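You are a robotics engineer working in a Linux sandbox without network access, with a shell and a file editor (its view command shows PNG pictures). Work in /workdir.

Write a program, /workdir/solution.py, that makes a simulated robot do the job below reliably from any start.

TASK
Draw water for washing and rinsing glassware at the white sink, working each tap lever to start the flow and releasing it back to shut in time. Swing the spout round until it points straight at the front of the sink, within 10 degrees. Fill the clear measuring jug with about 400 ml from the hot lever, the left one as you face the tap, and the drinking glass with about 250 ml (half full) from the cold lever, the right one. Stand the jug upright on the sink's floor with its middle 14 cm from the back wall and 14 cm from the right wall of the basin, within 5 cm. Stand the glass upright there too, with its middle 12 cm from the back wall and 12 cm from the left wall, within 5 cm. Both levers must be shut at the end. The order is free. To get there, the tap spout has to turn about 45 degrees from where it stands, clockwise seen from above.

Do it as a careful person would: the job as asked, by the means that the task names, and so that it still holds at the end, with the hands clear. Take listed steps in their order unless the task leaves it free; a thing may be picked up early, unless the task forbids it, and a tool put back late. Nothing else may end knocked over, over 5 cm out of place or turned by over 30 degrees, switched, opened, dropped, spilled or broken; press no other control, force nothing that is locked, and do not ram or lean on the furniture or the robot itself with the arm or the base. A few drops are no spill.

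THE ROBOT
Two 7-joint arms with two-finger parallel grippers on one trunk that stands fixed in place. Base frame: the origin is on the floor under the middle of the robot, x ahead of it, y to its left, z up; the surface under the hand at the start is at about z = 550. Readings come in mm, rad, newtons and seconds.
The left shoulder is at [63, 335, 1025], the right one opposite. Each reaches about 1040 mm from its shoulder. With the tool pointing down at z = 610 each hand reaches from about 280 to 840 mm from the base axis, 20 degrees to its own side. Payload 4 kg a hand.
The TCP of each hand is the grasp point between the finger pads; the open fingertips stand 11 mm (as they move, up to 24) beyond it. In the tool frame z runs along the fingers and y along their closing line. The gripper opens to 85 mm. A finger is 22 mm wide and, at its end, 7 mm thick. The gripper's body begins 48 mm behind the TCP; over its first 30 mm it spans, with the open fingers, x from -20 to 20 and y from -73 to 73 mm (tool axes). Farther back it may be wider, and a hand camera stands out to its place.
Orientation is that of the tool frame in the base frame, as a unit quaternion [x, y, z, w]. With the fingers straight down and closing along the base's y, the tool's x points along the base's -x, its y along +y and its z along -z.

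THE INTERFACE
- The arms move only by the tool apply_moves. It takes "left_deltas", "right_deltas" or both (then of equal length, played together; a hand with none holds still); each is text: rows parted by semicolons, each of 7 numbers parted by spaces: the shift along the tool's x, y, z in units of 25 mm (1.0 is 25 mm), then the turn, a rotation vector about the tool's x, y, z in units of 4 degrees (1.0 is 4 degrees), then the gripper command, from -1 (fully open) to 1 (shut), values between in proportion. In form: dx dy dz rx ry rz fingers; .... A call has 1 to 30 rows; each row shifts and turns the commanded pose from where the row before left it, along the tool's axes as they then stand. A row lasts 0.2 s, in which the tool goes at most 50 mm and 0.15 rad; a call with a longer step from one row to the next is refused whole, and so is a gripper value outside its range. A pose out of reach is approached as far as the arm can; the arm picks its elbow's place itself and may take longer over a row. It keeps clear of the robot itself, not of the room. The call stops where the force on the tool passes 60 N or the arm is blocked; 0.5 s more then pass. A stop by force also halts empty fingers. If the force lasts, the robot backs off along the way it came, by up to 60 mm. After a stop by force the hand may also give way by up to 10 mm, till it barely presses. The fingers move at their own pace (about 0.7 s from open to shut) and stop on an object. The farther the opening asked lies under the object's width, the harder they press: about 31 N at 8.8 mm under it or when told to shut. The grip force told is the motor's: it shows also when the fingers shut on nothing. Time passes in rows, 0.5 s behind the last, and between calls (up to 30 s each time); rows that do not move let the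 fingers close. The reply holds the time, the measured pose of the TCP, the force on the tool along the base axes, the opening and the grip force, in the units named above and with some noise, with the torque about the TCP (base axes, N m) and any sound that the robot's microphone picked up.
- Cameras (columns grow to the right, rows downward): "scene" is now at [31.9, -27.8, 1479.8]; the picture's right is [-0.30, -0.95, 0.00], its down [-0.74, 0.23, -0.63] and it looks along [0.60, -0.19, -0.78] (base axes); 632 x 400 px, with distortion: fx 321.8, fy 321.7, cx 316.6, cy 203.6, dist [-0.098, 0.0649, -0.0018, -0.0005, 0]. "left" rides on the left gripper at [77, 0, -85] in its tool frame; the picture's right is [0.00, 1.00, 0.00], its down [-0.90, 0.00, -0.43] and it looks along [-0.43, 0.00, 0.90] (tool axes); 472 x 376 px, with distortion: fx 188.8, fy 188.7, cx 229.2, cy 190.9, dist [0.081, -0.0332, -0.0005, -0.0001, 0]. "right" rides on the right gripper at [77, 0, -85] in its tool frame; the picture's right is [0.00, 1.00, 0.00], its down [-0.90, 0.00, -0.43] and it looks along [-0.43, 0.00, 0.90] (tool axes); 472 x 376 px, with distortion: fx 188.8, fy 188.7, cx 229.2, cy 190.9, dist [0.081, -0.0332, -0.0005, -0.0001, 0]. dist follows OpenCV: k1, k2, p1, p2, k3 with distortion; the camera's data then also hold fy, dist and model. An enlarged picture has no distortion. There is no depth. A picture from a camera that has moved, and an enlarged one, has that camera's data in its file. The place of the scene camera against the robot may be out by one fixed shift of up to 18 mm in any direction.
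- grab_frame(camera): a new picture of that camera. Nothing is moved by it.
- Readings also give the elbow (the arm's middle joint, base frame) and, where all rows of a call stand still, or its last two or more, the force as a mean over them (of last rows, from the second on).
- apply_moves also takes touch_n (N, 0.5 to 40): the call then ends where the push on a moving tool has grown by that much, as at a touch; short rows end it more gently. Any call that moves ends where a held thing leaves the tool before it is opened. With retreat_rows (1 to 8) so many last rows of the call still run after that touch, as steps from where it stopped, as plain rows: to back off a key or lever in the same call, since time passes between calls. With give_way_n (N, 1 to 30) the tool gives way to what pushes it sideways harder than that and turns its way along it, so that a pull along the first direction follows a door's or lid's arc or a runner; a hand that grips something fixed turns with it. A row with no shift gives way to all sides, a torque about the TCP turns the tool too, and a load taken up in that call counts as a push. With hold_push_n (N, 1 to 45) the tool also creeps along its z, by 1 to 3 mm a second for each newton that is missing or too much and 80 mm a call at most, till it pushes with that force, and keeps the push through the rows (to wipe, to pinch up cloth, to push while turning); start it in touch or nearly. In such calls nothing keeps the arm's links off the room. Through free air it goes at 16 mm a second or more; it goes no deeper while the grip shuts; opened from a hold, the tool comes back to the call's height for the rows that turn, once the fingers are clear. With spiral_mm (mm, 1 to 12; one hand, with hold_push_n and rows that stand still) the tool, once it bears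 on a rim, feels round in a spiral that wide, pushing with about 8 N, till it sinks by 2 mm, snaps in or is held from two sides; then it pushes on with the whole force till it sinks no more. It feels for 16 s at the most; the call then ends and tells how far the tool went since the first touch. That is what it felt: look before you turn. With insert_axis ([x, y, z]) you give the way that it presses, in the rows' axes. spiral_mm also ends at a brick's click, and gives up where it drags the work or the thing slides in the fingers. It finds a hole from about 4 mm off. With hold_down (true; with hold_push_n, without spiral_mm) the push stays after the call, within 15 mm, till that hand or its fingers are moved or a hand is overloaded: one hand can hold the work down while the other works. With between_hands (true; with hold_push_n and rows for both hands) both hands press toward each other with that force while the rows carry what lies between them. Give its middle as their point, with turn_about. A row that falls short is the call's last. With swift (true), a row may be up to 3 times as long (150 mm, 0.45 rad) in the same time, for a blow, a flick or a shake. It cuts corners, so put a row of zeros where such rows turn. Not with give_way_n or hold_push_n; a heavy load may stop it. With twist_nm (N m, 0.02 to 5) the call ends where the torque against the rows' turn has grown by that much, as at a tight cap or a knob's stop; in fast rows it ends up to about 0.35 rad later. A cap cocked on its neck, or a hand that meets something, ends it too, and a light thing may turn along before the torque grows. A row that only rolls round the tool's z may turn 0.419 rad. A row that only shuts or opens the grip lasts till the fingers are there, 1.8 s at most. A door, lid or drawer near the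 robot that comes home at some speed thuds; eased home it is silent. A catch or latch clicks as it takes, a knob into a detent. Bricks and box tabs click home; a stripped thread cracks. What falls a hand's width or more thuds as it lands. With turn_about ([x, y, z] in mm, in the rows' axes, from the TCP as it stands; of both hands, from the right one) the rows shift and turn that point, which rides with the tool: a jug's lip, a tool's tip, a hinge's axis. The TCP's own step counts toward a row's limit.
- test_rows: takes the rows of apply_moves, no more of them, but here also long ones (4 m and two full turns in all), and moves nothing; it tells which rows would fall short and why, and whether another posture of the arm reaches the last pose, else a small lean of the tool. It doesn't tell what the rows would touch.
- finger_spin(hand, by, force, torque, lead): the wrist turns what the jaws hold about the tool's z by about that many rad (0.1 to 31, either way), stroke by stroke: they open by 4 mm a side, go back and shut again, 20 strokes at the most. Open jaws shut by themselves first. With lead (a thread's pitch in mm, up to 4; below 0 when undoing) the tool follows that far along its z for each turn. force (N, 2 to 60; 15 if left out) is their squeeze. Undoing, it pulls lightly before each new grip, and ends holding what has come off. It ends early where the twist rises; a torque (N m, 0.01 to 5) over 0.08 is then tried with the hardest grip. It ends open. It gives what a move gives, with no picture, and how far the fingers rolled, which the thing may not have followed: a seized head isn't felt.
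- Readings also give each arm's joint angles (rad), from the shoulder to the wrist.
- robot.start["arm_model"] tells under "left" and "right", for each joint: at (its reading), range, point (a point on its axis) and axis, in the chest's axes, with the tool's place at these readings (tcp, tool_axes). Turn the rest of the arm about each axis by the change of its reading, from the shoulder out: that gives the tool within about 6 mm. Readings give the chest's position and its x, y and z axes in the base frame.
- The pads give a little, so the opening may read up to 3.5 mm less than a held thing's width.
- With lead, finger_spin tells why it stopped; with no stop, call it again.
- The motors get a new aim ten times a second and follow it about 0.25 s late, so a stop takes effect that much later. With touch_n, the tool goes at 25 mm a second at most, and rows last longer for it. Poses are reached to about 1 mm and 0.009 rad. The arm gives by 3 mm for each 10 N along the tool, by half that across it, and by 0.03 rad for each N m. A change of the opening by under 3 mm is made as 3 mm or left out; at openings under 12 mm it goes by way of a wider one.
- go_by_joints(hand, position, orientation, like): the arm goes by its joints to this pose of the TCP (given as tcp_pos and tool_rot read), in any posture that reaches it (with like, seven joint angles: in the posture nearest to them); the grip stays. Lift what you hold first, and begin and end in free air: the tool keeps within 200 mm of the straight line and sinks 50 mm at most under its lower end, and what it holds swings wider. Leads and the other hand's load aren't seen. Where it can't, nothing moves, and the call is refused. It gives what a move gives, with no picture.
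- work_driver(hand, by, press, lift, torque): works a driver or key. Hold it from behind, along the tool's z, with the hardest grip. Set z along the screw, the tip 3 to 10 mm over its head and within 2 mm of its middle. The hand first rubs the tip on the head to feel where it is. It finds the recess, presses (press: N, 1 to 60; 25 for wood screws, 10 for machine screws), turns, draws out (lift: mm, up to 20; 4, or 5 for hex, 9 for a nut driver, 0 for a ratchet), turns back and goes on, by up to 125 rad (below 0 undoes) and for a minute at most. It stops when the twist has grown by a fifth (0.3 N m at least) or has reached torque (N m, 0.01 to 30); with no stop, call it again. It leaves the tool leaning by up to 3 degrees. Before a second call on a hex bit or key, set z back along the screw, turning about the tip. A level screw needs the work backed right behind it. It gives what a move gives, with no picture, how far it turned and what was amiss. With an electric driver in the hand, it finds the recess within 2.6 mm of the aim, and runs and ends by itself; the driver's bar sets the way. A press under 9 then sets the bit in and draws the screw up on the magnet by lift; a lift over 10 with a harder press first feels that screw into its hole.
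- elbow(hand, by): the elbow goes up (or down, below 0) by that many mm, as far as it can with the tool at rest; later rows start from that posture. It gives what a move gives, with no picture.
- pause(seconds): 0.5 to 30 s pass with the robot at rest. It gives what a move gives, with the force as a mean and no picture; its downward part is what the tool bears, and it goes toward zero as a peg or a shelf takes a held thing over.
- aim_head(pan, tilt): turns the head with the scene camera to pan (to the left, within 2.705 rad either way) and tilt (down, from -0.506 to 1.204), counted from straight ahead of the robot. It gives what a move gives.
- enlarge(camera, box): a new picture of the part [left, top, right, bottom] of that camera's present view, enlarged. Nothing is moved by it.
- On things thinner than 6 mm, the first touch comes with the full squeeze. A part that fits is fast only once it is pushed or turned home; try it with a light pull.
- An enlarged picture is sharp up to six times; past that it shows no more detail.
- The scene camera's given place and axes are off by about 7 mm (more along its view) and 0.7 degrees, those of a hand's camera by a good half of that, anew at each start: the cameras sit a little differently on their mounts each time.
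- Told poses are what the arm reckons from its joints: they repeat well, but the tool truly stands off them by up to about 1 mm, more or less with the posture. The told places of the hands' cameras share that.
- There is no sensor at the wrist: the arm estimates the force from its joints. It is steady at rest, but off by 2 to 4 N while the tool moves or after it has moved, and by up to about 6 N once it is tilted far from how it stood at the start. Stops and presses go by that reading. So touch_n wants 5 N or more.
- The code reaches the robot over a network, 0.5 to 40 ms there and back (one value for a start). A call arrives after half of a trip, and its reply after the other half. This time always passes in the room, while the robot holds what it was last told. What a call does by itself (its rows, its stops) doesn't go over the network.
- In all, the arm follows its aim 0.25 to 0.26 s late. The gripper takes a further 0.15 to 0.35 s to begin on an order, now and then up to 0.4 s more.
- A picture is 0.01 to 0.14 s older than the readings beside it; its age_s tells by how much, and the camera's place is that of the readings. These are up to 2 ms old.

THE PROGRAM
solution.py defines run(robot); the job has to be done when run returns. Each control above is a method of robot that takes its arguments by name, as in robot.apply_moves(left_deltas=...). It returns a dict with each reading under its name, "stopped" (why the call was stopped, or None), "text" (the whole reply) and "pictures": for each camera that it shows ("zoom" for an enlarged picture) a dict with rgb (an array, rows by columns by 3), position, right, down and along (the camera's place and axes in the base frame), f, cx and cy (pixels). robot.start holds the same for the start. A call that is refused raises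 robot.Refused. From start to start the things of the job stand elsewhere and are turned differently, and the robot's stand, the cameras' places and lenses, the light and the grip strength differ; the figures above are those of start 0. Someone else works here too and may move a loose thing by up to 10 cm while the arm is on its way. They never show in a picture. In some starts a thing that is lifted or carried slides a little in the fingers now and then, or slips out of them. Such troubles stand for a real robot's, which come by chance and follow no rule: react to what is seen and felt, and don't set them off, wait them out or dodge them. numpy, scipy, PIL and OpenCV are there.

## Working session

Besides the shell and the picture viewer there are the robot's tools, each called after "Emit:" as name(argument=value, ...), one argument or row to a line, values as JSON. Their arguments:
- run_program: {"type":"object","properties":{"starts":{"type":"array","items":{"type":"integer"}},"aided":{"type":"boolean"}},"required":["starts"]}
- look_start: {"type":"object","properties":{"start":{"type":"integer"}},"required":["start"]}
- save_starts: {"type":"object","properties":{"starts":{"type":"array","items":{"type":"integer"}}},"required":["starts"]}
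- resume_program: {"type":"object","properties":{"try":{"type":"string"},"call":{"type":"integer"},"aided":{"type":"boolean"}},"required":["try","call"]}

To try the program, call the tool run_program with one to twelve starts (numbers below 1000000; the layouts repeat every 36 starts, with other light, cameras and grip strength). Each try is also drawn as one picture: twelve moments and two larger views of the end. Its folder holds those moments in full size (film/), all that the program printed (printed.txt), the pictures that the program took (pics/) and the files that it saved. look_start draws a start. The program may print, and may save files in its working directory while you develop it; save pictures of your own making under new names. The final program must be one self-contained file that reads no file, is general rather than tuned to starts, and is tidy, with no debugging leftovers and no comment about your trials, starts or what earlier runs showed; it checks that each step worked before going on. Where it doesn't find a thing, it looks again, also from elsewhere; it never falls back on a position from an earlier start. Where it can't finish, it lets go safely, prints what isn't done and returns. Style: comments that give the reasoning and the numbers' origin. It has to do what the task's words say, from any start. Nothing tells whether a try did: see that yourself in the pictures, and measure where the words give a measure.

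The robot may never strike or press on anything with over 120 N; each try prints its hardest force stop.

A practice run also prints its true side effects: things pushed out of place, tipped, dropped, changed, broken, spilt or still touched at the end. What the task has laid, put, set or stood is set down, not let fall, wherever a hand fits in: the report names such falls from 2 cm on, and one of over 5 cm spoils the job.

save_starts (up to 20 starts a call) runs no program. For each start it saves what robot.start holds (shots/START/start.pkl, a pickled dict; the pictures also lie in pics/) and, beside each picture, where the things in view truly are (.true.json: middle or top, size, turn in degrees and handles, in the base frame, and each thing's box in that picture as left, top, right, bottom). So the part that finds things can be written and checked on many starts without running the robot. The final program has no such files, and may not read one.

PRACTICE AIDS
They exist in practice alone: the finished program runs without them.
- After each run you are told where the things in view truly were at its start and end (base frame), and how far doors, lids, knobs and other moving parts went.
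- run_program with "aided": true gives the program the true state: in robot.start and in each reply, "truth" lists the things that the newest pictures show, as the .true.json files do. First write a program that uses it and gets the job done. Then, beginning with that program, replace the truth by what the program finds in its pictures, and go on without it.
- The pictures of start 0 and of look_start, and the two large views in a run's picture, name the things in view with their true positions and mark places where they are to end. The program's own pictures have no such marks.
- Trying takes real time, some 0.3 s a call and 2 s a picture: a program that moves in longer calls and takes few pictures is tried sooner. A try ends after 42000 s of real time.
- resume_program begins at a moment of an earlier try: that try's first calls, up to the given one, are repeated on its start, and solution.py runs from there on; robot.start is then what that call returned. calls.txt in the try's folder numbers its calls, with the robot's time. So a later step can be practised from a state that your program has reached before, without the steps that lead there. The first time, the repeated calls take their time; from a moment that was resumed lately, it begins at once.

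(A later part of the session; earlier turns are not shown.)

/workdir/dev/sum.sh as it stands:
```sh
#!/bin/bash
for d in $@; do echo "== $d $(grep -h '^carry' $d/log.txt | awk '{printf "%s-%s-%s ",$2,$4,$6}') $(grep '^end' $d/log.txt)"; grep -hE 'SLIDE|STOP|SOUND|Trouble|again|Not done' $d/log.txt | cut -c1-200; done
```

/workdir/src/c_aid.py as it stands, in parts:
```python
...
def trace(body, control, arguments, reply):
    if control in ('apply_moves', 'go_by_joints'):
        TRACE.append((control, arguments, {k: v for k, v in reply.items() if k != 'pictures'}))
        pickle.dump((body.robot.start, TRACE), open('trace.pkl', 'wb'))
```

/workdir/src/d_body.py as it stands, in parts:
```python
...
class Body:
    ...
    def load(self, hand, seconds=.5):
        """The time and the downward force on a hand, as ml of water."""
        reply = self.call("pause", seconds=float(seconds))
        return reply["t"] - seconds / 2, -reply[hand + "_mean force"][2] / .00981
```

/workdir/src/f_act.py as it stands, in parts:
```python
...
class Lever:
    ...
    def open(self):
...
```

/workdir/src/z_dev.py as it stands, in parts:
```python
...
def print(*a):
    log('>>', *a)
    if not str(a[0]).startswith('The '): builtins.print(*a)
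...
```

Emit:
run_program(
  starts=[216,217,218,219,220,221,222,223,224,225,226,227],
  aided=true,
)

```text
start 216: the program ran to its end; ended at 388 s after 276 calls; force stops 0; side effects: none; picture: runs/016_start216/film.png
truly, at the start (base frame, mm): tap spout middle [690.0, -105.0, 1130.0], turned to 45.0 degrees (shut 0.0, open 60.0); measuring jug middle [309.0, -99.0, 622.0], turned 4.0 degrees; utility sink inside top [443.0, -50.0, 550.0], turned -90.0 degrees; drinking glass middle [460.0, 116.0, 624.0], turned 58.0 degrees
truly, at the end (base frame, mm): tap spout middle [667.0, -50.0, 1130.0], turned to 0.2 degrees (shut 0.0, open 60.0); measuring jug middle [522.0, -165.0, 622.0], turned 99.0 degrees; utility sink inside top [443.0, -50.0, 550.0], turned -90.0 degrees; drinking glass middle [545.0, 83.0, 624.0], turned 41.0 degrees
truly, parts that move: tap spout turns from 0 (shut) to 60 (open) degrees: 45 at the start, 0.2 to 45.1 on the way, 0.2 at the end; cold tap turns from 0 (shut) to 85 (open) degrees: 0 at the start, 0 to 19.4 on the way, -0 at the end; hot tap turns from 0 (shut) to 85 (open) degrees: 0 at the start, 0 to 20.6 on the way, -0 at the end
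Done.

start 217: the program ran to its end; ended at 501 s after 337 calls; force stops 0; side effects: none; picture: runs/016_start217/film.png
truly, at the start (base frame, mm): tap spout middle [740.0, -105.0, 1130.0], turned to 45.0 degrees (shut 0.0, open 60.0); measuring jug middle [352.0, -87.0, 622.0], turned -42.0 degrees; utility sink inside top [493.0, -50.0, 550.0], turned -90.0 degrees; drinking glass middle [473.0, 118.0, 624.0], turned 145.0 degrees
truly, at the end (base frame, mm): tap spout middle [717.0, -49.0, 1130.0], turned to -0.4 degrees (shut 0.0, open 60.0); measuring jug middle [572.0, -157.0, 622.0], turned -152.0 degrees; utility sink inside top [493.0, -50.0, 550.0], turned -90.0 degrees; drinking glass middle [589.0, 81.0, 624.0], turned 96.0 degrees
truly, parts that move: tap spout turns from 0 (shut) to 60 (open) degrees: 45 at the start, -0.4 to 45.1 on the way, -0.4 at the end; hot tap turns from 0 (shut) to 85 (open) degrees: 0 at the start, 0 to 21.1 on the way, -0 at the end; cold tap turns from 0 (shut) to 85 (open) degrees: 0 at the start, 0 to 19.7 on the way, -0 at the end
Trouble: the glass is not getting heavier in the hand.
Done.

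start 218: the program ran to its end; ended at 386 s after 275 calls; force stops 0; side effects: none; picture: runs/016_start218/film.png
truly, at the start (base frame, mm): tap spout middle [740.0, -5.0, 1130.0], turned to 45.0 degrees (shut 0.0, open 60.0); measuring jug middle [427.0, 9.0, 622.0], turned 4.0 degrees; utility sink inside top [493.0, 50.0, 550.0], turned -90.0 degrees; drinking glass middle [546.0, 130.0, 624.0], turned 4.0 degrees
truly, at the end (base frame, mm): tap spout middle [717.0, 50.0, 1130.0], turned to -0.2 degrees (shut 0.0, open 60.0); measuring jug middle [572.0, -58.0, 622.0], turned -102.0 degrees; utility sink inside top [493.0, 50.0, 550.0], turned -90.0 degrees; drinking glass middle [590.0, 183.0, 624.0], turned -23.0 degrees
truly, parts that move: tap spout turns from 0 (shut) to 60 (open) degrees: 45 at the start, -0.2 to 45 on the way, -0.2 at the end; hot tap turns from 0 (shut) to 85 (open) degrees: 0 at the start, 0 to 20.4 on the way, -0 at the end; cold tap turns from 0 (shut) to 85 (open) degrees: 0 at the start, 0 to 20.5 on the way, -0 at the end
Done.

start 219: the program ran to its end; ended at 385 s after 276 calls; force stops 0; side effects: none; picture: runs/016_start219/film.png
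truly, at the start (base frame, mm): tap spout middle [690.0, -55.0, 1130.0], turned to 45.0 degrees (shut 0.0, open 60.0); measuring jug middle [438.0, -120.0, 622.0], turned 21.0 degrees; utility sink inside top [443.0, 0.0, 550.0], turned -90.0 degrees; drinking glass middle [527.0, 117.0, 624.0], turned -49.0 degrees
truly, at the end (base frame, mm): tap spout middle [667.0, 0.0, 1130.0], turned to 0.1 degrees (shut 0.0, open 60.0); measuring jug middle [521.0, -110.0, 622.0], turned -116.0 degrees; utility sink inside top [443.0, 0.0, 550.0], turned -90.0 degrees; drinking glass middle [544.0, 133.0, 624.0], turned -1.0 degrees
truly, parts that move: tap spout turns from 0 (shut) to 60 (open) degrees: 45 at the start, 0.1 to 45.7 on the way, 0.1 at the end; hot tap turns from 0 (shut) to 85 (open) degrees: 0 at the start, 0 to 20.6 on the way, -0 at the end; cold tap turns from 0 (shut) to 85 (open) degrees: 0 at the start, 0 to 20.7 on the way, 0 at the end
Done.

start 220: the program ran to its end; ended at 402 s after 279 calls; force stops 0; side effects: none; picture: runs/016_start220/film.png
truly, at the start (base frame, mm): tap spout middle [690.0, -55.0, 1130.0], turned to 45.0 degrees (shut 0.0, open 60.0); measuring jug middle [386.0, -166.0, 622.0], turned 82.0 degrees; utility sink inside top [443.0, 0.0, 550.0], turned -90.0 degrees; drinking glass middle [405.0, 169.0, 624.0], turned 150.0 degrees
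truly, at the end (base frame, mm): tap spout middle [667.0, 0.0, 1130.0], turned to -0.1 degrees (shut 0.0, open 60.0); measuring jug middle [522.0, -115.0, 622.0], turned 130.0 degrees; utility sink inside top [443.0, 0.0, 550.0], turned -90.0 degrees; drinking glass middle [542.0, 133.0, 624.0], turned 123.0 degrees
truly, parts that move: tap spout turns from 0 (shut) to 60 (open) degrees: 45 at the start, -0.1 to 45.2 on the way, -0.1 at the end; hot tap turns from 0 (shut) to 85 (open) degrees: 0 at the start, 0 to 19.6 on the way, -0 at the end; cold tap turns from 0 (shut) to 85 (open) degrees: 0 at the start, 0 to 19.8 on the way, -0 at the end
Done.

start 221: the program ran to its end; ended at 569 s after 377 calls; force stops 0; side effects: none; picture: runs/016_start221/film.png
truly, at the start (base frame, mm): tap spout middle [740.0, -105.0, 1130.0], turned to 45.0 degrees (shut 0.0, open 60.0); measuring jug middle [640.0, -19.0, 622.0], turned -77.0 degrees; utility sink inside top [493.0, -50.0, 550.0], turned -90.0 degrees; drinking glass middle [418.0, 101.0, 624.0], turned -36.0 degrees
truly, at the end (base frame, mm): tap spout middle [717.0, -49.0, 1130.0], turned to -0.4 degrees (shut 0.0, open 60.0); measuring jug middle [575.0, -168.0, 622.0], turned -49.0 degrees; utility sink inside top [493.0, -50.0, 550.0], turned -90.0 degrees; drinking glass middle [592.0, 84.0, 624.0], turned -104.0 degrees
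truly, parts that move: tap spout turns from 0 (shut) to 60 (open) degrees: 45 at the start, -0.4 to 45 on the way, -0.4 at the end; hot tap turns from 0 (shut) to 85 (open) degrees: 0 at the start, 0 to 20.9 on the way, -0 at the end; cold tap turns from 0 (shut) to 85 (open) degrees: 0 at the start, 0 to 20.1 on the way, -0 at the end
Trouble: go_by_joints was refused: it found no way there; nothing moved.
Trouble: the glass has slid 17 mm in the fingers.
Done.

start 222: the program ran to its end; ended at 570 s after 375 calls; force stops 0; side effects: none; picture: runs/016_start222/film.png
truly, at the start (base frame, mm): tap spout middle [740.0, -5.0, 1130.0], turned to 45.0 degrees (shut 0.0, open 60.0); measuring jug middle [478.0, -95.0, 622.0], turned 68.0 degrees; utility sink inside top [493.0, 50.0, 550.0], turned -90.0 degrees; drinking glass middle [439.0, 139.0, 624.0], turned 51.0 degrees
truly, at the end (base frame, mm): tap spout middle [717.0, 50.0, 1130.0], turned to 0.2 degrees (shut 0.0, open 60.0); measuring jug middle [571.0, -63.0, 622.0], turned 113.0 degrees; utility sink inside top [493.0, 50.0, 550.0], turned -90.0 degrees; drinking glass middle [595.0, 180.0, 624.0], turned -3.0 degrees
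truly, parts that move: tap spout turns from 0 (shut) to 60 (open) degrees: 45 at the start, 0.2 to 45 on the way, 0.2 at the end; hot tap turns from 0 (shut) to 85 (open) degrees: 0 at the start, 0 to 20.6 on the way, -0 at the end; cold tap turns from 0 (shut) to 85 (open) degrees: 0 at the start, 0 to 20.9 on the way, -0 at the end
Trouble: the jug is not getting heavier in the hand.
Trouble: the jug is no longer where it stood.
Done.

start 223: the program ran to its end; ended at 395 s after 281 calls; force stops 0; side effects: none; picture: runs/016_start223/film.png
truly, at the start (base frame, mm): tap spout middle [690.0, -55.0, 1130.0], turned to 45.0 degrees (shut 0.0, open 60.0); measuring jug middle [554.0, -132.0, 622.0], turned -77.0 degrees; utility sink inside top [443.0, 0.0, 550.0], turned -90.0 degrees; drinking glass middle [375.0, 85.0, 624.0], turned 119.0 degrees
truly, at the end (base frame, mm): tap spout middle [667.0, 1.0, 1130.0], turned to -0.4 degrees (shut 0.0, open 60.0); measuring jug middle [520.0, -112.0, 622.0], turned -95.0 degrees; utility sink inside top [443.0, 0.0, 550.0], turned -90.0 degrees; drinking glass middle [540.0, 134.0, 624.0], turned -25.0 degrees
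truly, parts that move: tap spout turns from 0 (shut) to 60 (open) degrees: 45 at the start, -0.4 to 45 on the way, -0.4 at the end; hot tap turns from 0 (shut) to 85 (open) degrees: 0 at the start, 0 to 19.7 on the way, 0 at the end; cold tap turns from 0 (shut) to 85 (open) degrees: 0 at the start, 0 to 20.6 on the way, 0 at the end
Done.

start 224: the program ran to its end; ended at 383 s after 275 calls; force stops 0; side effects: none; picture: runs/016_start224/film.png
truly, at the start (base frame, mm): tap spout middle [690.0, -55.0, 1130.0], turned to 45.0 degrees (shut 0.0, open 60.0); measuring jug middle [377.0, -33.0, 622.0], turned 69.0 degrees; utility sink inside top [443.0, 0.0, 550.0], turned -90.0 degrees; drinking glass middle [573.0, 134.0, 624.0], turned -99.0 degrees
truly, at the end (base frame, mm): tap spout middle [667.0, 0.0, 1130.0], turned to -0.1 degrees (shut 0.0, open 60.0); measuring jug middle [522.0, -114.0, 622.0], turned 138.0 degrees; utility sink inside top [443.0, 0.0, 550.0], turned -90.0 degrees; drinking glass middle [543.0, 131.0, 624.0], turned -84.0 degrees
truly, parts that move: tap spout turns from 0 (shut) to 60 (open) degrees: 45 at the start, -0.1 to 45.1 on the way, -0.1 at the end; hot tap turns from 0 (shut) to 85 (open) degrees: 0 at the start, 0 to 20.8 on the way, -0 at the end; cold tap turns from 0 (shut) to 85 (open) degrees: 0 at the start, 0 to 21.1 on the way, -0 at the end
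Done.

start 225: the program ran to its end; ended at 429 s after 293 calls; force stops 0; side effects: none; picture: runs/016_start225/film.png
truly, at the start (base frame, mm): tap spout middle [690.0, -55.0, 1130.0], turned to 45.0 degrees (shut 0.0, open 60.0); measuring jug middle [465.0, -111.0, 622.0], turned -139.0 degrees; utility sink inside top [443.0, 0.0, 550.0], turned -90.0 degrees; drinking glass middle [568.0, 133.0, 624.0], turned 33.0 degrees
truly, at the end (base frame, mm): tap spout middle [667.0, 0.0, 1130.0], turned to 0.1 degrees (shut 0.0, open 60.0); measuring jug middle [522.0, -112.0, 622.0], turned -130.0 degrees; utility sink inside top [443.0, 0.0, 550.0], turned -90.0 degrees; drinking glass middle [545.0, 132.0, 624.0], turned 30.0 degrees
truly, parts that move: tap spout turns from 0 (shut) to 60 (open) degrees: 45 at the start, 0.1 to 45 on the way, 0.1 at the end; hot tap turns from 0 (shut) to 85 (open) degrees: 0 at the start, 0 to 20.6 on the way, -0 at the end; cold tap turns from 0 (shut) to 85 (open) degrees: 0 at the start, 0 to 19.4 on the way, 0 at the end
Trouble: go_by_joints was refused: it found no way there; nothing moved.
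Done.

start 226: the program ran to its end; ended at 398 s after 276 calls; force stops 0; side effects: none; picture: runs/016_start226/film.png
truly, at the start (base frame, mm): tap spout middle [690.0, -55.0, 1130.0], turned to 45.0 degrees (shut 0.0, open 60.0); measuring jug middle [344.0, -76.0, 622.0], turned -136.0 degrees; utility sink inside top [443.0, 0.0, 550.0], turned -90.0 degrees; drinking glass middle [353.0, 151.0, 624.0], turned -136.0 degrees
truly, at the end (base frame, mm): tap spout middle [667.0, 0.0, 1130.0], turned to 0.0 degrees (shut 0.0, open 60.0); measuring jug middle [520.0, -112.0, 622.0], turned -105.0 degrees; utility sink inside top [443.0, 0.0, 550.0], turned -90.0 degrees; drinking glass middle [539.0, 132.0, 624.0], turned 143.0 degrees
truly, parts that move: tap spout turns from 0 (shut) to 60 (open) degrees: 45 at the start, 0 to 45 on the way, 0 at the end; hot tap turns from 0 (shut) to 85 (open) degrees: 0 at the start, 0 to 21.4 on the way, -0 at the end; cold tap turns from 0 (shut) to 85 (open) degrees: 0 at the start, 0 to 21 on the way, 0 at the end
Done.

start 227: the program ran to its end; ended at 516 s after 367 calls; force stops 0; side effects: none; picture: runs/016_start227/film.png
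truly, at the start (base frame, mm): tap spout middle [690.0, -55.0, 1130.0], turned to 45.0 degrees (shut 0.0, open 60.0); measuring jug middle [507.0, -69.0, 622.0], turned 142.0 degrees; utility sink inside top [443.0, 0.0, 550.0], turned -90.0 degrees; drinking glass middle [493.0, 152.0, 624.0], turned 88.0 degrees
truly, at the end (base frame, mm): tap spout middle [667.0, 0.0, 1130.0], turned to -0.1 degrees (shut 0.0, open 60.0); measuring jug middle [522.0, -110.0, 622.0], turned 96.0 degrees; utility sink inside top [443.0, 0.0, 550.0], turned -90.0 degrees; drinking glass middle [540.0, 130.0, 624.0], turned 47.0 degrees
truly, parts that move: tap spout turns from 0 (shut) to 60 (open) degrees: 45 at the start, -0.1 to 45.4 on the way, -0.1 at the end; hot tap turns from 0 (shut) to 85 (open) degrees: 0 at the start, 0 to 19.5 on the way, 0 at the end; cold tap turns from 0 (shut) to 85 (open) degrees: 0 at the start, 0 to 19.2 on the way, 0 at the end
Trouble: the jug has slid 18 mm in the fingers.
Done.
```

```bash
cd /workdir && dev/sum.sh runs/016* && grep -h "hang" runs/016*/log.txt | cut -c1-200; grep -h "draw angle" runs/016_start217/log.txt runs/016_start222/log.txt; python dev/lev.py 'runs/016*'
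```

```text
== runs/016_start216 glass-fill-2.1 jug-fill-3.3  end t368 real 1467
== runs/016_start217 glass-fill-2.1 glass-fill-1.5 jug-fill-3.1  end t481 real 1497
>> Trouble: the glass is not getting heavier in the hand.
  SLIDE t458 jug apply_moves rel [0.3 2.3 3.6 3. ] foot [567.0, 722.0] tilt 3 w 5.7
== runs/016_start218 glass-fill-2.5 jug-fill-2.3  end t366 real 1431
== runs/016_start219 glass-fill-2.2 jug-fill-3.0  end t366 real 1400
== runs/016_start220 glass-fill-2.3 jug-fill-3.0  end t382 real 1463
== runs/016_start221 jug-shift-3.2 glass-fill-2.4 glass-fill-2.4 jug-fill-2.7  end t551 real 1550
>> Trouble: go_by_joints was refused: it found no way there; nothing moved.
  SLIDE t271 glass apply_moves rel [12.1  0.8 16.7  0. ] foot [550.0, 699.0] tilt 0 w 67.6
>> Trouble: the glass has slid 17 mm in the fingers.
  SLIDE t463 jug apply_moves rel [-4.9  0.1 -0.   5. ] foot [572.0, 732.0] tilt 5 w 5.5
== runs/016_start222 glass-fill-2.3 jug-fill-2.4 jug-fill-1.7 jug-fill-1.7  end t549 real 1634
  SLIDE t286 jug apply_moves rel [ 2.2 -0.6  1.4  3. ] foot [571.0, 726.0] tilt 3 w 6.0
>> Trouble: the jug is not getting heavier in the hand.
>> Trouble: the jug is no longer where it stood.
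== runs/016_start223 glass-fill-4.7 jug-fill-1.9  end t376 real 1267
== runs/016_start224 glass-fill-2.0 jug-fill-2.3  end t364 real 1401
== runs/016_start225 glass-fill-4.5 jug-fill-2.0  end t410 real 1489
>> Trouble: go_by_joints was refused: it found no way there; nothing moved.
== runs/016_start226 glass-fill-2.9 jug-fill-2.6  end t379 real 1272
== runs/016_start227 jug-shift-1.2 glass-fill-2.4 jug-fill-2.8 jug-shift-0.9  end t497 real 1620
>> Trouble: the jug has slid 18 mm in the fingers.
  hang -3/-1 -2/-0 -2/0 -3/-0 -3/-0 -3/-0 -2/0 -3/0 -3/-1 -3/-0 -3/0 -2/0 -3/-0
  hang -1/-0 -2/0 -2/0 -2/0 -2/-0 -0/0 1/-0 2/1 2/0 2/1 0/0 3/1 2/1
  hang -2/0 -1/0 -2/0 -2/0 -0/0 -3/0 -2/0
  hang -2/0 -3/0 -2/0 -2/0 -3/-0 -3/0 -3/-0 -3/0 -3/0 -3/-0 -4/-0 -3/-0 -2/2
  hang -1/-1 -2/-1 -2/0 -3/-1 -2/-0 -3/0 -2/0 -2/1 3/3 3/3 1/3 2/3 2/3
  hang -2/-0 -2/0 -2/0 -1/0 -2/0 -2/-0 -1/0 -2/0 -1/-0 -2/0 -2/0 -1/0 -2/-0
  hang -2/-1 -2/0 -2/-0 -2/-0 -2/-1 -2/-0 -3/-0 -2/0 -2/0 1/-0 -2/0 -2/-0 -4/0
  hang -2/-0 -5/0 -4/0 -2/-0 -2/0 -2/0 -2/0 -2/0 -3/0 -5/-0 -2/0 -2/-0 -2/-0
  hang -1/-1 -2/-1 -1/-1 0/-0 -0/-1 -2/-0 -1/-0 0/1 -1/-1 -1/-0 -1/-1 3/-0 -2/-0
  hang -3/0 -2/-0 -2/0 -3/-1 -3/0 -3/-0 -2/0 -3/0 -3/-0 -3/0 -3/0 -3/0 -3/0
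  hang -3/-0 -4/-0 -3/-0 -2/-1 -2/-0 -3/0 -3/-1 -3/-0 -2/1 -2/1 -2/1 -2/1 -2/1
  hang -2/-1 -1/-0 -2/-1 -2/-0 -2/-1 -2/-0
  hang -2/1 -3/-0 17/21
  hang -2/0 -3/0 -2/-0 -3/0 -4/0 -4/-0 -4/-0 -4/0 -3/1 -3/0 -3/0 -2/1 -3/1
  hang 2/-0 2/-0 5/-3 4/-4 5/-3 5/-4 6/-3 2/-3 6/-2 5/-4 5/-3 5/-3 6/-3
  hang -2/0 -2/0 -3/-0 -0/-1 -1/-0 -0/-0 -1/-1 -1/-1 -1/-0 -1/-0 -0/-1 -2/-0 -1/-1
  hang 2/0 3/0 0/-0 2/0 1/0 -1/0 -2/-0
  hang
  hang 3/0 3/-0 -1/-1 2/-0 3/-0 3/-0 3/-0 0/0 2/-0 3/0 2/0 2/-0 -1/-0
  hang -4/-0 -4/-0 -5/-0 -4/-0 -5/0 -4/-0 -2/0 -2/-1 -2/-0 -3/-0 -2/0 -3/0 -3/-1
  hang 2/-1 2/-0 2/-1 2/-0 -0/-0 1/0 1/-1 1/0 1/-1 0/-1 1/-0 1/-0 1/-0
  hang -2/0 -3/0 -2/-0 -1/1 -2/1 -2/-0 -2/-0 -2/0 -1/0 -1/0 -2/0 -2/0 -1/0
  hang -1/-1 -1/-1 -3/-0 -1/-0 -2/-1 -1/-1 -2/-0 -2/0 -2/-0 -3/-0 -2/-0 -3/1 -2/-0
  hang -4/-0 -4/0 -4/-0 -4/-1 -4/-0 -3/-1 -4/-0 -4/0 -4/0 -5/0 -4/-0 -4/0 -4/-0
  hang -1/-1 -2/-1 -1/-0 -1/-1 -1/1 -0/0 -0/-1 -1/0 -0/0 -1/-0 -1/-0 -1/0 -0/0
  hang -4/-1 -2/-1 -2/-0 -2/-0 -3/0 -2/-1 -3/-0 -2/-1 -2/-1 -3/-0 -2/-1 -3/-0 -3/-0
  hang 1/-0 0/-0 1/1 -1/0 -0/-0 -2/0 -0/0 -1/1 2/-0 1/-1 1/0 1/-0 0/-0
  hang 0/-0 -1/-1 -1/-1 -1/-1 1/-1 1/-1
  hang -2/1 -2/1 -3/-0 -0/0 -2/1 -2/0 -1/0 -1/1 -1/1 -0/1 -0/0 -0/0 -0/1
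  hang -1/-0 2/0 3/0 1/1 2/-0 1/1 -3/1 18/1
  hang -1/0 -0/0 -1/0 0/-0 0/-0 0/1
  draw angle 20.1 lag 2.2 share 1.00 [566.0, 715.0] 1 14 51 27 17 -28 -5
  draw angle 19.4 lag 2.8 share 1.02 [566.0, 715.0] 0 11 16 10 14 14 12 11 14
  draw angle 21.3 lag 1.0 share 1.03 [573.0, 721.0] 1 10 16 16 15 17 16 15 13 14 15 20 16 15 15 16 14 10 17 15 17 17 17 17
  draw angle 20.7 lag 1.9 share 1.04 [567.0, 715.0] 0 14 10 13 16 18 14 15 14 16 15 16 15 14 15
  draw angle 20.1 lag 2.2 share 1.00 [572.0, 726.0] 2 5 11 13 13 14 15 13 14 13 13 11 14 -1 -14
  draw angle 20.9 lag 1.4 share 1.00 [574.0, 720.0] 0 17 14 14 12 16 13 15 13 17 15
016_start216 | glass level 81 r 35 (0.15) = 265 ml, reckoned 257 | jug level 57 r 52 (0.13) = 378 ml, reckoned 400
016_start217 | glass level 74 r 35 (0.16) = 242 ml, reckoned 252 | jug level 56 r 52 (0.13) = 369 ml, reckoned 394
016_start218 | glass level 75 r 34 (0.16) = 248 ml, reckoned 253 | jug level 58 r 51 (0.13) = 383 ml, reckoned 399
016_start219 | glass level 75 r 34 (0.15) = 248 ml, reckoned 253 | jug level 61 r 51 (0.13) = 411 ml, reckoned 398
016_start220 | glass level 70 r 34 (0.14) = 229 ml, reckoned 246 | jug level 55 r 52 (0.13) = 367 ml, reckoned 395
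016_start221 | glass level 73 r 35 (0.17) = 241 ml, reckoned 246 | jug level 60 r 51 (0.14) = 400 ml, reckoned 396
016_start222 | glass level 74 r 34 (0.16) = 244 ml, reckoned 246 | jug level 60 r 52 (0.14) = 400 ml, reckoned 407
016_start223 | glass level 70 r 34 (0.15) = 232 ml, reckoned 246 | jug level 58 r 51 (0.13) = 386 ml, reckoned 403
016_start224 | glass level 74 r 34 (0.15) = 244 ml, reckoned 251 | jug level 57 r 52 (0.13) = 378 ml, reckoned 402
016_start225 | glass level 72 r 35 (0.16) = 239 ml, reckoned 250 | jug level 62 r 50 (0.13) = 416 ml, reckoned 397
016_start226 | glass level 77 r 34 (0.16) = 254 ml, reckoned 249 | jug level 62 r 50 (0.13) = 420 ml, reckoned 399
016_start227 | glass level 73 r 35 (0.14) = 240 ml, reckoned 257 | jug level 57 r 52 (0.14) = 381 ml, reckoned 400
```

```bash
cd /workdir && cat runs/016_start221/log.txt | cut -c1-170 | head -20; echo; cat runs/016_start225/log.txt | cut -c1-170 | head; grep -n -i -B4 -A2 "refus" runs/016_start221/calls.txt runs/016_start225/calls.txt | cut -c1-330; ls runs/016_start227/pics | tail -70 | tr '\n' ' '; cut -c1-170 runs/016_start227/log.txt
```

```text
sink 2 [2.3 0.4 0.1]
sink 4 [2.3 0.5 0. ]
survey t28 [-75. 151.   0.] [142.  45. -76.] spout 44.8 1.71 1.6 1.4 1.3 2.08/0.46 1.31/0.43 err [2. 0. 0.] [1. 0. 1.] -0.2
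>> Trouble: go_by_joints was refused: it found no way there; nothing moved.
survey t69 [-75. 151.   0.] [142.  45. -76.] spout 44.8 1.71 1.6 1.3 1.3 2.04/0.44 1.29/0.34 err [2. 0. 0.] [1. 0. 1.] -0.2
survey t153 [-75. 151.   0.] [142.  45. -76.] spout -1.2 1.31 1.6 1.4 1.3 2.07/0.44 1.27/0.44 err [2. 0. 0.] [ 1. -0.  1.] -0.8
carry jug left shift cost 3.2
  round glass 3 2.05/0.62 [2. 0.]
  round jug 1 0.79/0.49 [-0. -1.]
  hang -2/-1 -1/-0 -2/-1 -2/-0 -2/-1 -2/-0
survey t228 [-75. 151.   0.] [  48. -143.  -66.] spout -1.1 1.32 1.6 1.4 1.3 2.05/0.45 1.26/0.60 err [2. 0. 0.] [-0. -0.  0.] -0.7
carry glass left fill cost 2.4
  round jug 3 1.02/0.39 [0. 1.]
  round glass 1 1.04/0.78 [ 4. -1.]
  SLIDE t271 glass apply_moves rel [12.1  0.8 16.7  0. ] foot [550.0, 699.0] tilt 0 w 67.6
  hang -2/1 -3/-0 17/21
>> Trouble: the glass has slid 17 mm in the fingers.
survey t284 [-13. 103.   0.] [  48. -143.  -66.] spout -1.2 1.34 1.6 1.3 1.3 2.01/0.45 1.25/0.61 err [2. 0. 0.] [-0. -0.  0.] -0.8
carry glass left fill cost 2.4
  round jug 3 1.19/0.49 [-0.  0.]

sink 2 [3.3 0.9 0.1]
sink 4 [2.9 0.9 0.1]
survey t31 [124. 132.   0.] [  31. -100. -138.] spout 44.9 1.26 1.5 1.5 1.5 1.67/0.29 1.05/0.33 err [ 2.  0. -0.] [1. 2. 1.] -0.1
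>> Trouble: go_by_joints was refused: it found no way there; nothing moved.
survey t73 [124. 132.   0.] [  31. -100. -138.] spout 45.0 1.24 1.5 1.5 1.5 1.72/0.30 1.06/0.32 err [ 2.  0. -0.] [1. 2. 1.] 0.0
survey t127 [124. 132.   0.] [  31. -100. -138.] spout -0.6 0.93 1.5 1.5 1.5 1.66/0.31 1.03/0.35 err [ 2. -0. -0.] [1. 2. 1.] -0.7
carry glass left fill cost 4.5
  round jug 3 1.13/0.35 [1. 2.]
  round glass 1 1.07/0.48 [-2. -1.]
  draw angle 20.2 lag 2.2 share 1.01 [567.0, 715.0] 0 10 10 13 11 12 14 13 12 13 14 14 14 14 14 14 13
352_zoom.json 352_zoom.png 353_right.json 353_right.png 354_zoom.json 354_zoom.png 355_zoom.json 355_zoom.png 356_zoom.json 356_zoom.png 357_left.json 357_left.png 358_left.json 358_left.png 362_left.json 362_left.png 364_left.json 364_left.png 366_left.json 366_left.png 368_left.json 368_left.png 370_left.json 370_left.png 372_left.json 372_left.png 384_scene.json 384_scene.png 385_zoom.json 385_zoom.png 386_left.json 386_left.png 387_zoom.json 387_zoom.png 388_right.json 388_right.png 389_zoom.json 389_zoom.png 390_zoom.json 390_zoom.png 391_zoom.json 391_zoom.png 392_zoom.json 392_zoom.png 393_zoom.json 393_zoom.png 394_scene.json 394_scene.png 395_zoom.json 395_zoom.png 396_left.json 396_left.png 397_zoom.json 397_zoom.png 398_right.json 398_right.png 399_zoom.json 399_zoom.png 400_zoom.json 400_zoom.png 401_zoom.json 401_zoom.png 402_zoom.json 402_zoom.png 403_zoom.json 403_zoom.png 404_zoom.json 404_zoom.png 405_zoom.json 405_zoom.png sink 2 [ 2.9  1.6 -0.1]
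sink 4 [ 2.2  0.8 -0.1]
survey t33 [ 50. 152.   0.] [ 74. -78. 142.] spout 45.2 1.27 1.5 1.4 1.5 1.83/0.43 1.04/0.47 err [ 2.  1. -0.] [-0.  1.  0.] 0.2
survey t91 [ 50. 152.   0.] [ 74. -79. 142.] spout -0.4 1.13 1.5 1.4 1.4 1.84/0.46 1.06/0.46 err [ 2.  1. -0.] [-0.  0. -0.] -0.3
carry jug left shift cost 1.2
  round glass 3 1.56/0.48 [3. 1.]
  round jug 1 0.61/0.53 [-0. -1.]
  hang 0/-0 -1/-1 -1/-1 -1/-1 1/-1 1/-1
survey t164 [ 50. 152.   0.] [  42. -160.   58.] spout -0.4 1.19 1.5 1.4 1.5 1.81/0.44 1.13/0.33 err [ 2.  1. -0.] [-0.  0. -1.] -0.3
carry glass left fill cost 2.4
  round jug 3 1.08/0.35 [1. 0.]
  round glass 1 1.31/0.63 [1. 1.]
  draw angle 19.8 lag 2.8 share 1.05 [566.0, 715.0] 1 11 15 10 9 13 9 11 13 14 15 14 17 14 14 14 14 13
>> The glass holds about 257 ml.
  round jug 3 1.02/0.34 [-0.  0.]
  hang -2/1 -2/1 -3/-0 -0/0 -2/1 -2/0 -1/0 -1/1 -1/1 -0/1 -0/0 -0/0 -0/1
survey t305 [ 98. 130.   0.] [  42. -160.   58.] spout -0.4 1.23 1.5 1.4 1.5 1.45/0.46 1.14/0.52 err [ 3.  1. -0.] [-0.  0. -1.] -0.3
carry jug right fill cost 2.8
  round glass 3 1.82/0.65 [ 1. -1.]
  round jug 1 0.72/0.40 [1. 1.]
  draw angle 20.1 lag 2.7 share 1.04 [571.0, 723.0] 2 11 7 11 11 14 11 16 15 13 14 11 16 14 14 15 14 14 13 8 13 14 11 14 10 18 10 11 17
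>> The jug holds about 400 ml.
  round glass 3 1.66/0.61 [3. 0.]
  hang -1/-0 2/0 3/0 1/1 2/-0 1/1 -3/1 18/1
>> Trouble: the jug has slid 18 mm in the fingers.
survey t438 [ 98. 130.   0.] [103.  -8. 124.] spout -0.4 1.16 1.5 1.4 1.5 1.43/0.45 0.93/0.37 err [ 3.  0. -0.] [ 1. -0.  0.] -0.3
carry jug left shift cost 0.9
  round glass 3 1.09/0.41 [3. 1.]
  round jug 1 0.56/0.44 [ 1. -0.]
  hang -1/0 -0/0 -1/0 0/-0 0/-0 0/1
survey t497 [ 98. 130.   0.] [  79. -125.   96.] spout -0.4 1.17 1.5 1.4 1.5 1.42/0.35 0.98/0.56 err [ 3.  0. -0.] [ 0.  1. -0.] -0.3
>> Done.
end t497 real 1620
```

```bash
cd /workdir && sed -n 30,75p runs/016_start225/calls.txt | cut -c1-250 | grep -v -E "enlarge|grab"; python - <<'EOF'
import pickle,numpy as np
for r in ('221','225'):
    st,T=pickle.load(open(f'/workdir/runs/016_start{r}/trace.pkl','rb'))
    for c,k,x in T:
        if 28<x['t']<125 and c=='go_by_joints':
            h=k['hand']; print(r,x['t'],h,np.round(k['position']),np.round(k['like'],2),np.abs(np.array(x[h+'_joint angles'])-k['like']).max().round(2))
EOF
grep -n "grab_frame" runs/016_start227/calls.txt | sed -n 60,80p | cut -c1-100
```

```text
31 54.3 s apply_moves
32 56.7 s go_by_joints
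33 58.9 s go_by_joints
34 61.3 s go_by_joints
35 63.7 s go_by_joints
36 65.0 s apply_moves
37 67.8 s go_by_joints
38 70.5 s go_by_joints
39 73.2 s go_by_joints
50 89.7 s apply_moves
51 92.1 s go_by_joints
52 94.2 s go_by_joints
53 95.8 s go_by_joints
54 97.4 s go_by_joints
55 99.7 s go_by_joints
56 102.2 s go_by_joints
57 106.1 s apply_moves
58 107.6 s apply_moves
59 109.1 s apply_moves
60 113.2 s apply_moves
61 114.5 s apply_moves
62 116.0 s apply_moves
63 117.3 s apply_moves
64 119.8 s go_by_joints
65 121.3 s go_by_joints
66 122.7 s go_by_joints
67 124.8 s go_by_joints
68 127.0 s go_by_joints
221 28.3 right [ 339. -318. 1201.] [ 0.61 -0.29  0.89  1.68 -0.38  1.57  2.07] 0.0
221 53.2 left [ 365.  181. 1175.] [ 1.24 -0.37  0.63  1.78  0.12  1.2   2.22] 0.01
221 55.0 left [ 314.   18. 1220.] [ 1.43 -0.31  0.21  1.83  0.51  0.96  2.37] 0.05
221 58.2 left [ 461.  147. 1210.] [1.26 0.11 0.29 1.59 0.87 1.43 1.53] 0.04
221 61.4 left [ 496.  231. 1287.] [1.08 0.53 0.36 1.35 1.24 1.91 0.69] 0.0
221 65.0 left [ 425.  339. 1214.] [1.07 0.22 0.59 1.47 0.73 1.76 1.15] 0.06
221 67.2 left [ 364.  332. 1152.] [ 1.06 -0.1   0.82  1.6   0.22  1.61  1.62] 0.03
221 69.3 left [ 348.  285. 1191.] [ 1.04 -0.42  1.06  1.72 -0.29  1.45  2.08] 0.02
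221 90.2 left [ 490.  332. 1318.] [ 0.93 -0.34  0.99  1.5  -0.33  1.13  1.02] 0.02
221 93.9 left [ 568.  395. 1493.] [ 0.79 -0.25  0.92  1.27 -0.38  0.81 -0.02] 0.04
221 97.7 left [ 568.  443. 1684.] [ 0.64 -0.15  0.85  1.04 -0.43  0.49 -1.06] 0.08
221 100.0 left [ 689.  205. 1383.] [ 0.82  0.06  0.74  1.5  -0.64  0.3  -1.61] 0.13
221 102.3 left [ 597.   74. 1053.] [ 0.99  0.27  0.62  1.97 -0.85  0.11 -2.16] 0.04
221 105.7 left [581.  36. 995.] [ 0.84  0.45  0.73  1.87 -1.38  0.72 -1.21] 0.05
221 109.2 left [ 633.   -2. 1085.] [ 0.7   0.64  0.84  1.78 -1.91  1.33 -0.26] 0.07
221 112.1 left [445. -57. 924.] [ 0.79  0.74  0.65  1.6  -1.18  1.38  0.02] 0.05
221 114.9 left [373.  35. 849.] [ 0.89  0.83  0.46  1.43 -0.45  1.43  0.29] 0.01
221 117.7 left [458.  83. 865.] [0.98 0.93 0.27 1.25 0.29 1.48 0.57] 0.02
221 120.5 left [575. -15. 953.] [1.08 1.03 0.08 1.08 1.02 1.53 0.84] 0.01
221 123.4 left [ 586. -205. 1089.] [ 1.18  1.13 -0.11  0.9   1.75  1.58  1.12] 0.01
225 29.6 right [ 204. -162. 1144.] [ 1.17 -0.38  0.44  1.85 -0.13  1.49  1.16] 0.03
225 31.4 right [ 306. -318. 1193.] [ 1.2  -0.78  0.82  1.78  0.06  1.44  1.1 ] 0.01
225 56.7 left [ 454.  327. 1151.] [ 0.43 -0.17  0.7   1.83 -0.43  1.07  1.39] 0.03
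225 58.9 left [ 566.  362. 1137.] [ 0.4  -0.04  0.6   1.89 -0.41  0.57  0.89] 0.06
225 61.3 left [ 699.  182. 1251.] [ 0.68  0.15  0.49  1.74 -0.63  0.02  0.93] 0.09
225 63.7 left [ 698.   -6. 1344.] [ 0.95  0.33  0.38  1.59 -0.86 -0.52  0.98] 0.03
225 67.8 left [ 674.  103. 1286.] [ 0.8   0.12  0.53  1.64 -0.72  0.19  1.28] 0.08
225 70.5 left [ 539.  222. 1220.] [ 0.62 -0.09  0.66  1.7  -0.58  0.88  1.59] 0.03
225 73.2 left [ 317.  303. 1191.] [ 0.45 -0.3   0.79  1.76 -0.44  1.58  1.89] 0.02
225 92.1 left [ 208.  312. 1101.] [ 0.74 -0.18  0.48  1.88  0.06  1.76  1.88] 0.07
225 94.2 left [ 239.  362. 1131.] [ 1.   -0.06  0.15  2.    0.56  1.88  1.88] 0.08
225 95.8 left [ 286.  280. 1103.] [1.03 0.29 0.15 1.82 0.53 1.88 1.63] 0.04
225 97.4 left [ 321.  208. 1037.] [1.05 0.63 0.14 1.63 0.5  1.89 1.39] 0.04
225 99.7 left [ 483.   61. 1050.] [1.14 0.82 0.02 1.38 1.08 1.78 1.2 ] 0.01
225 102.2 left [ 538. -160. 1092.] [ 1.22  1.01 -0.1   1.12  1.65  1.67  1.01] 0.03
225 119.8 left [365. 143. 964.] [ 1.24  0.8  -0.08  1.89  0.93  1.65  0.86] 0.02
225 121.3 left [ 386.  240. 1039.] [1.04 0.52 0.14 1.8  0.74 1.65 1.08] 0.03
225 122.7 left [ 375.  331. 1097.] [0.84 0.25 0.35 1.7  0.54 1.66 1.3 ] 0.05
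225 124.8 left [ 311.  324. 1098.] [ 0.65 -0.03  0.57  1.73  0.05  1.62  1.6 ] 0.13
283:283 417.4 s grab_frame
285:285 420.0 s grab_frame
289:289 422.4 s grab_frame
290:290 423.0 s grab_frame
298:298 437.9 s grab_frame
300:300 440.1 s grab_frame
302:302 442.2 s grab_frame
314:314 461.1 s grab_frame
316:316 463.4 s grab_frame
320:320 465.6 s grab_frame
321:321 466.1 s grab_frame
325:325 472.6 s grab_frame
327:327 474.2 s grab_frame
329:329 475.7 s grab_frame
331:331 477.2 s grab_frame
333:333 478.4 s grab_frame
335:335 479.4 s grab_frame
346:346 496.9 s grab_frame
348:348 499.4 s grab_frame
350:350 501.8 s grab_frame
356:356 509.4 s grab_frame
```

```bash
cd /workdir && ls runs/016_start227/pics/*.png | xargs -n1 basename | tr '\n' ' ' | cut -c1200-; sed -n 268,300p runs/016_start227/calls.txt | tr '\n' ';'
```

```text
png 237_zoom.png 238_zoom.png 239_zoom.png 240_zoom.png 241_zoom.png 247_scene.png 248_zoom.png 249_left.png 250_zoom.png 251_zoom.png 252_zoom.png 253_right.png 254_right.png 258_right.png 260_right.png 262_right.png 265_right.png 267_right.png 269_right.png 279_right.png 319_scene.png 320_zoom.png 321_left.png 322_zoom.png 323_zoom.png 324_zoom.png 325_right.png 326_right.png 334_scene.png 335_zoom.png 336_left.png 337_zoom.png 338_right.png 339_zoom.png 340_zoom.png 341_zoom.png 342_zoom.png 343_zoom.png 351_scene.png 352_zoom.png 353_right.png 354_zoom.png 355_zoom.png 356_zoom.png 357_left.png 358_left.png 362_left.png 364_left.png 366_left.png 368_left.png 370_left.png 372_left.png 384_scene.png 385_zoom.png 386_left.png 387_zoom.png 388_right.png 389_zoom.png 390_zoom.png 391_zoom.png 392_zoom.png 393_zoom.png 394_scene.png 395_zoom.png 396_left.png 397_zoom.png 398_right.png 399_zoom.png 400_zoom.png 401_zoom.png 402_zoom.png 403_zoom.png 404_zoom.png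 405_zoom.png 
268 393.4 s pause;269 394.4 s pause;270 395.4 s pause;271 396.4 s pause;272 397.4 s pause;273 398.4 s pause;274 399.4 s pause;275 400.5 s pause;276 402.2 s apply_moves;277 404.1 s apply_moves;278 405.4 s apply_moves;279 408.3 s go_by_joints;280 411.4 s go_by_joints;281 414.3 s go_by_joints;282 417.4 s go_by_joints;283 417.4 s grab_frame;284 417.4 s enlarge;285 420.0 s grab_frame;286 420.0 s enlarge;287 422.4 s enlarge;288 422.4 s enlarge;289 422.4 s grab_frame;290 423.0 s grab_frame;291 426.4 s apply_moves;292 428.6 s apply_moves;293 430.5 s apply_moves;294 432.4 s go_by_joints;295 434.2 s go_by_joints;296 436.1 s go_by_joints;297 437.9 s go_by_joints;298 437.9 s grab_frame;299 438.0 s enlarge;300 440.1 s grab_frame;
```

```bash
cd /workdir && python - <<'EOF'
import cv2,numpy as np
ims=[cv2.imread(f'runs/016_start227/pics/{n}_right.png') for n in (279,326)]
cv2.imwrite('/tmp/m.png',cv2.resize(np.hstack(ims),None,fx=1.6,fy=1.6,interpolation=cv2.INTER_CUBIC))
EOF
```

```text
(no output)
```

View /tmp/m.png

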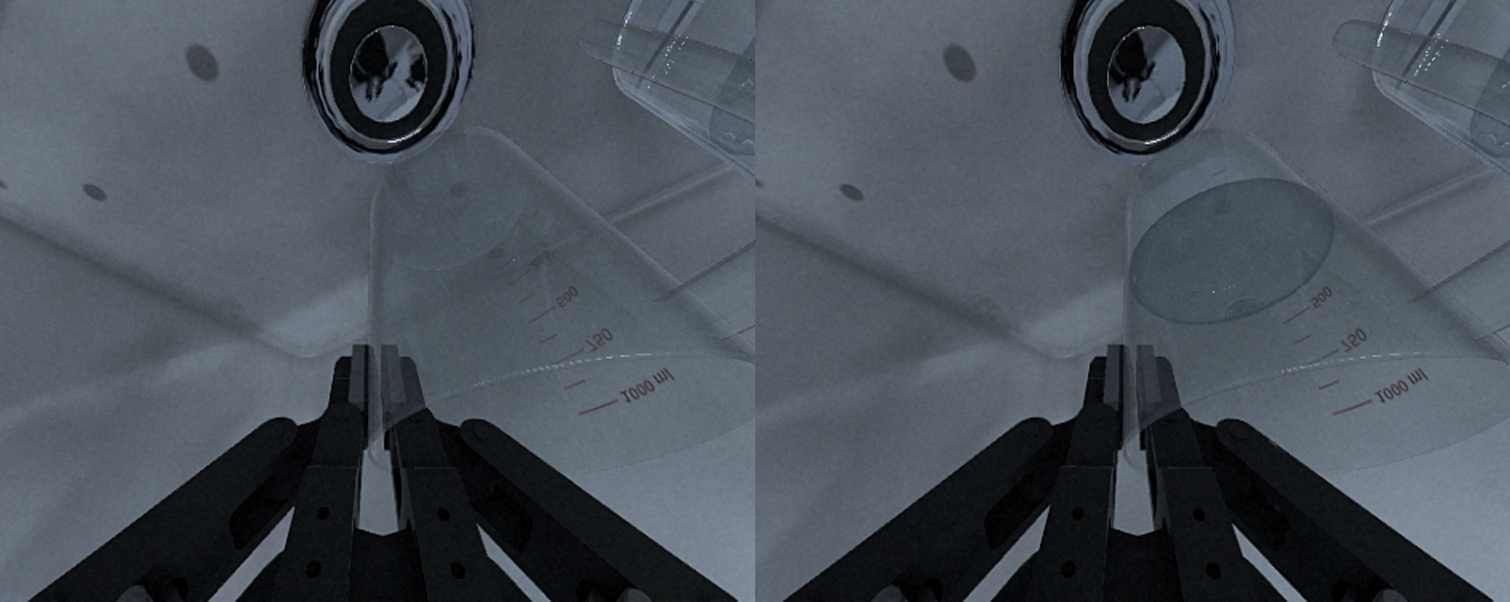

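```bash
cd /workdir && cat runs/016_start227/pics/326_right.json | cut -c1-900; echo; cat dev/p1.py | head -40; python - <<'EOF'
import pickle
st,T=pickle.load(open('/workdir/runs/016_start227/trace.pkl','rb'))
print([k for k in T[50][2]])
EOF
```

```text
{"position": [423.1, 16.0, 744.8], "right": [0.5986, 0.7996, 0.0488], "down": [0.4727, -0.4017, 0.7844], "along": [0.6467, -0.4464, -0.6185], "f": 188.8, "cx": 229.2, "cy": 190.9, "fy": 188.7, "dist": [0.081, -0.0332, -0.0005, -0.0001, 0], "model": "radial", "age_s": 0.054}

import sys,time,glob,pickle,types; sys.path.insert(0,'/workdir/dev')
from lib import sinkof,np,Rot,cv2
src=''.join(open('/workdir/src/'+f).read() for f in('a_head.py','b_plan.py','c_see.py'))
M=types.ModuleType('M'); sys.modules['M']=M; exec(src,M.__dict__); from M import *
def true_pose(F,yaw,th,v):
    t=th['measuring jug' if v.pinch else 'drinking glass']; y=t['yaw']-yaw
    return np.r_[F.inward(t['centre'])[:2]-v.middle*heading(y)[:2],y]
def surveys(pat):
    for run in sorted(glob.glob(pat)):
        try: st,D=pickle.load(open(run+'/data.pkl','rb'))
        except FileNotFoundError: continue
        for k,d in enumerate(D): yield run,k,st,d
if __name__=='__main__':
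  for run,k,st,d in surveys(sys.argv[1]):
    if d['kind']!='survey' or k>int(sys.argv[2]): continue
    t0=time.time(); O,yaw=sinkof(d['truth']); F=Frame(O[0],O[1],yaw); vs=[]; o=''
    for c in('scene','left','right'):
        v=View(d['pics'][c+'z'],F); s,q=align(v,SINK,[24,24,32],[3,3,8]); v.eye+=s; vs.append(v); o+=' %.1f'%q
        if c=='scene': ss=s
    for ves in make_vessels():
        p,q,r=find_vessel(vs,ves); e=p-true_pose(F,yaw,d['truth'],ves); e[2]=wrap(e[2])*(ves.pinch>0); o+=' | %s %.2f/%.2f'%(e.round(),q,r)
    v=View(d['pics'].get('tap',d['pics']['scene']),F,ss); a,q=best_fit(lambda G:v.support(spout_outline(G[:,0])),[0],[90],[1]); o+=' | spout %.1f %.2f'%(a[0]-d['truth']['tap spout']['now'],q)
    print(run[5:],k,o,'%.1fs'%(time.time()-t0),flush=True)
['stopped', 'text', 't', 'left_tcp_pos', 'left_tool_rot', 'left_wrist_force', 'left_moment', 'left_width', 'left_finger_force', 'left_joint angles', 'left_elbow', 'right_tcp_pos', 'right_tool_rot', 'right_wrist_force', 'right_moment', 'right_width', 'right_finger_force', 'right_joint angles', 'right_elbow', 'chest position', 'chest axes', 'head pan, tilt', 'truth']
```

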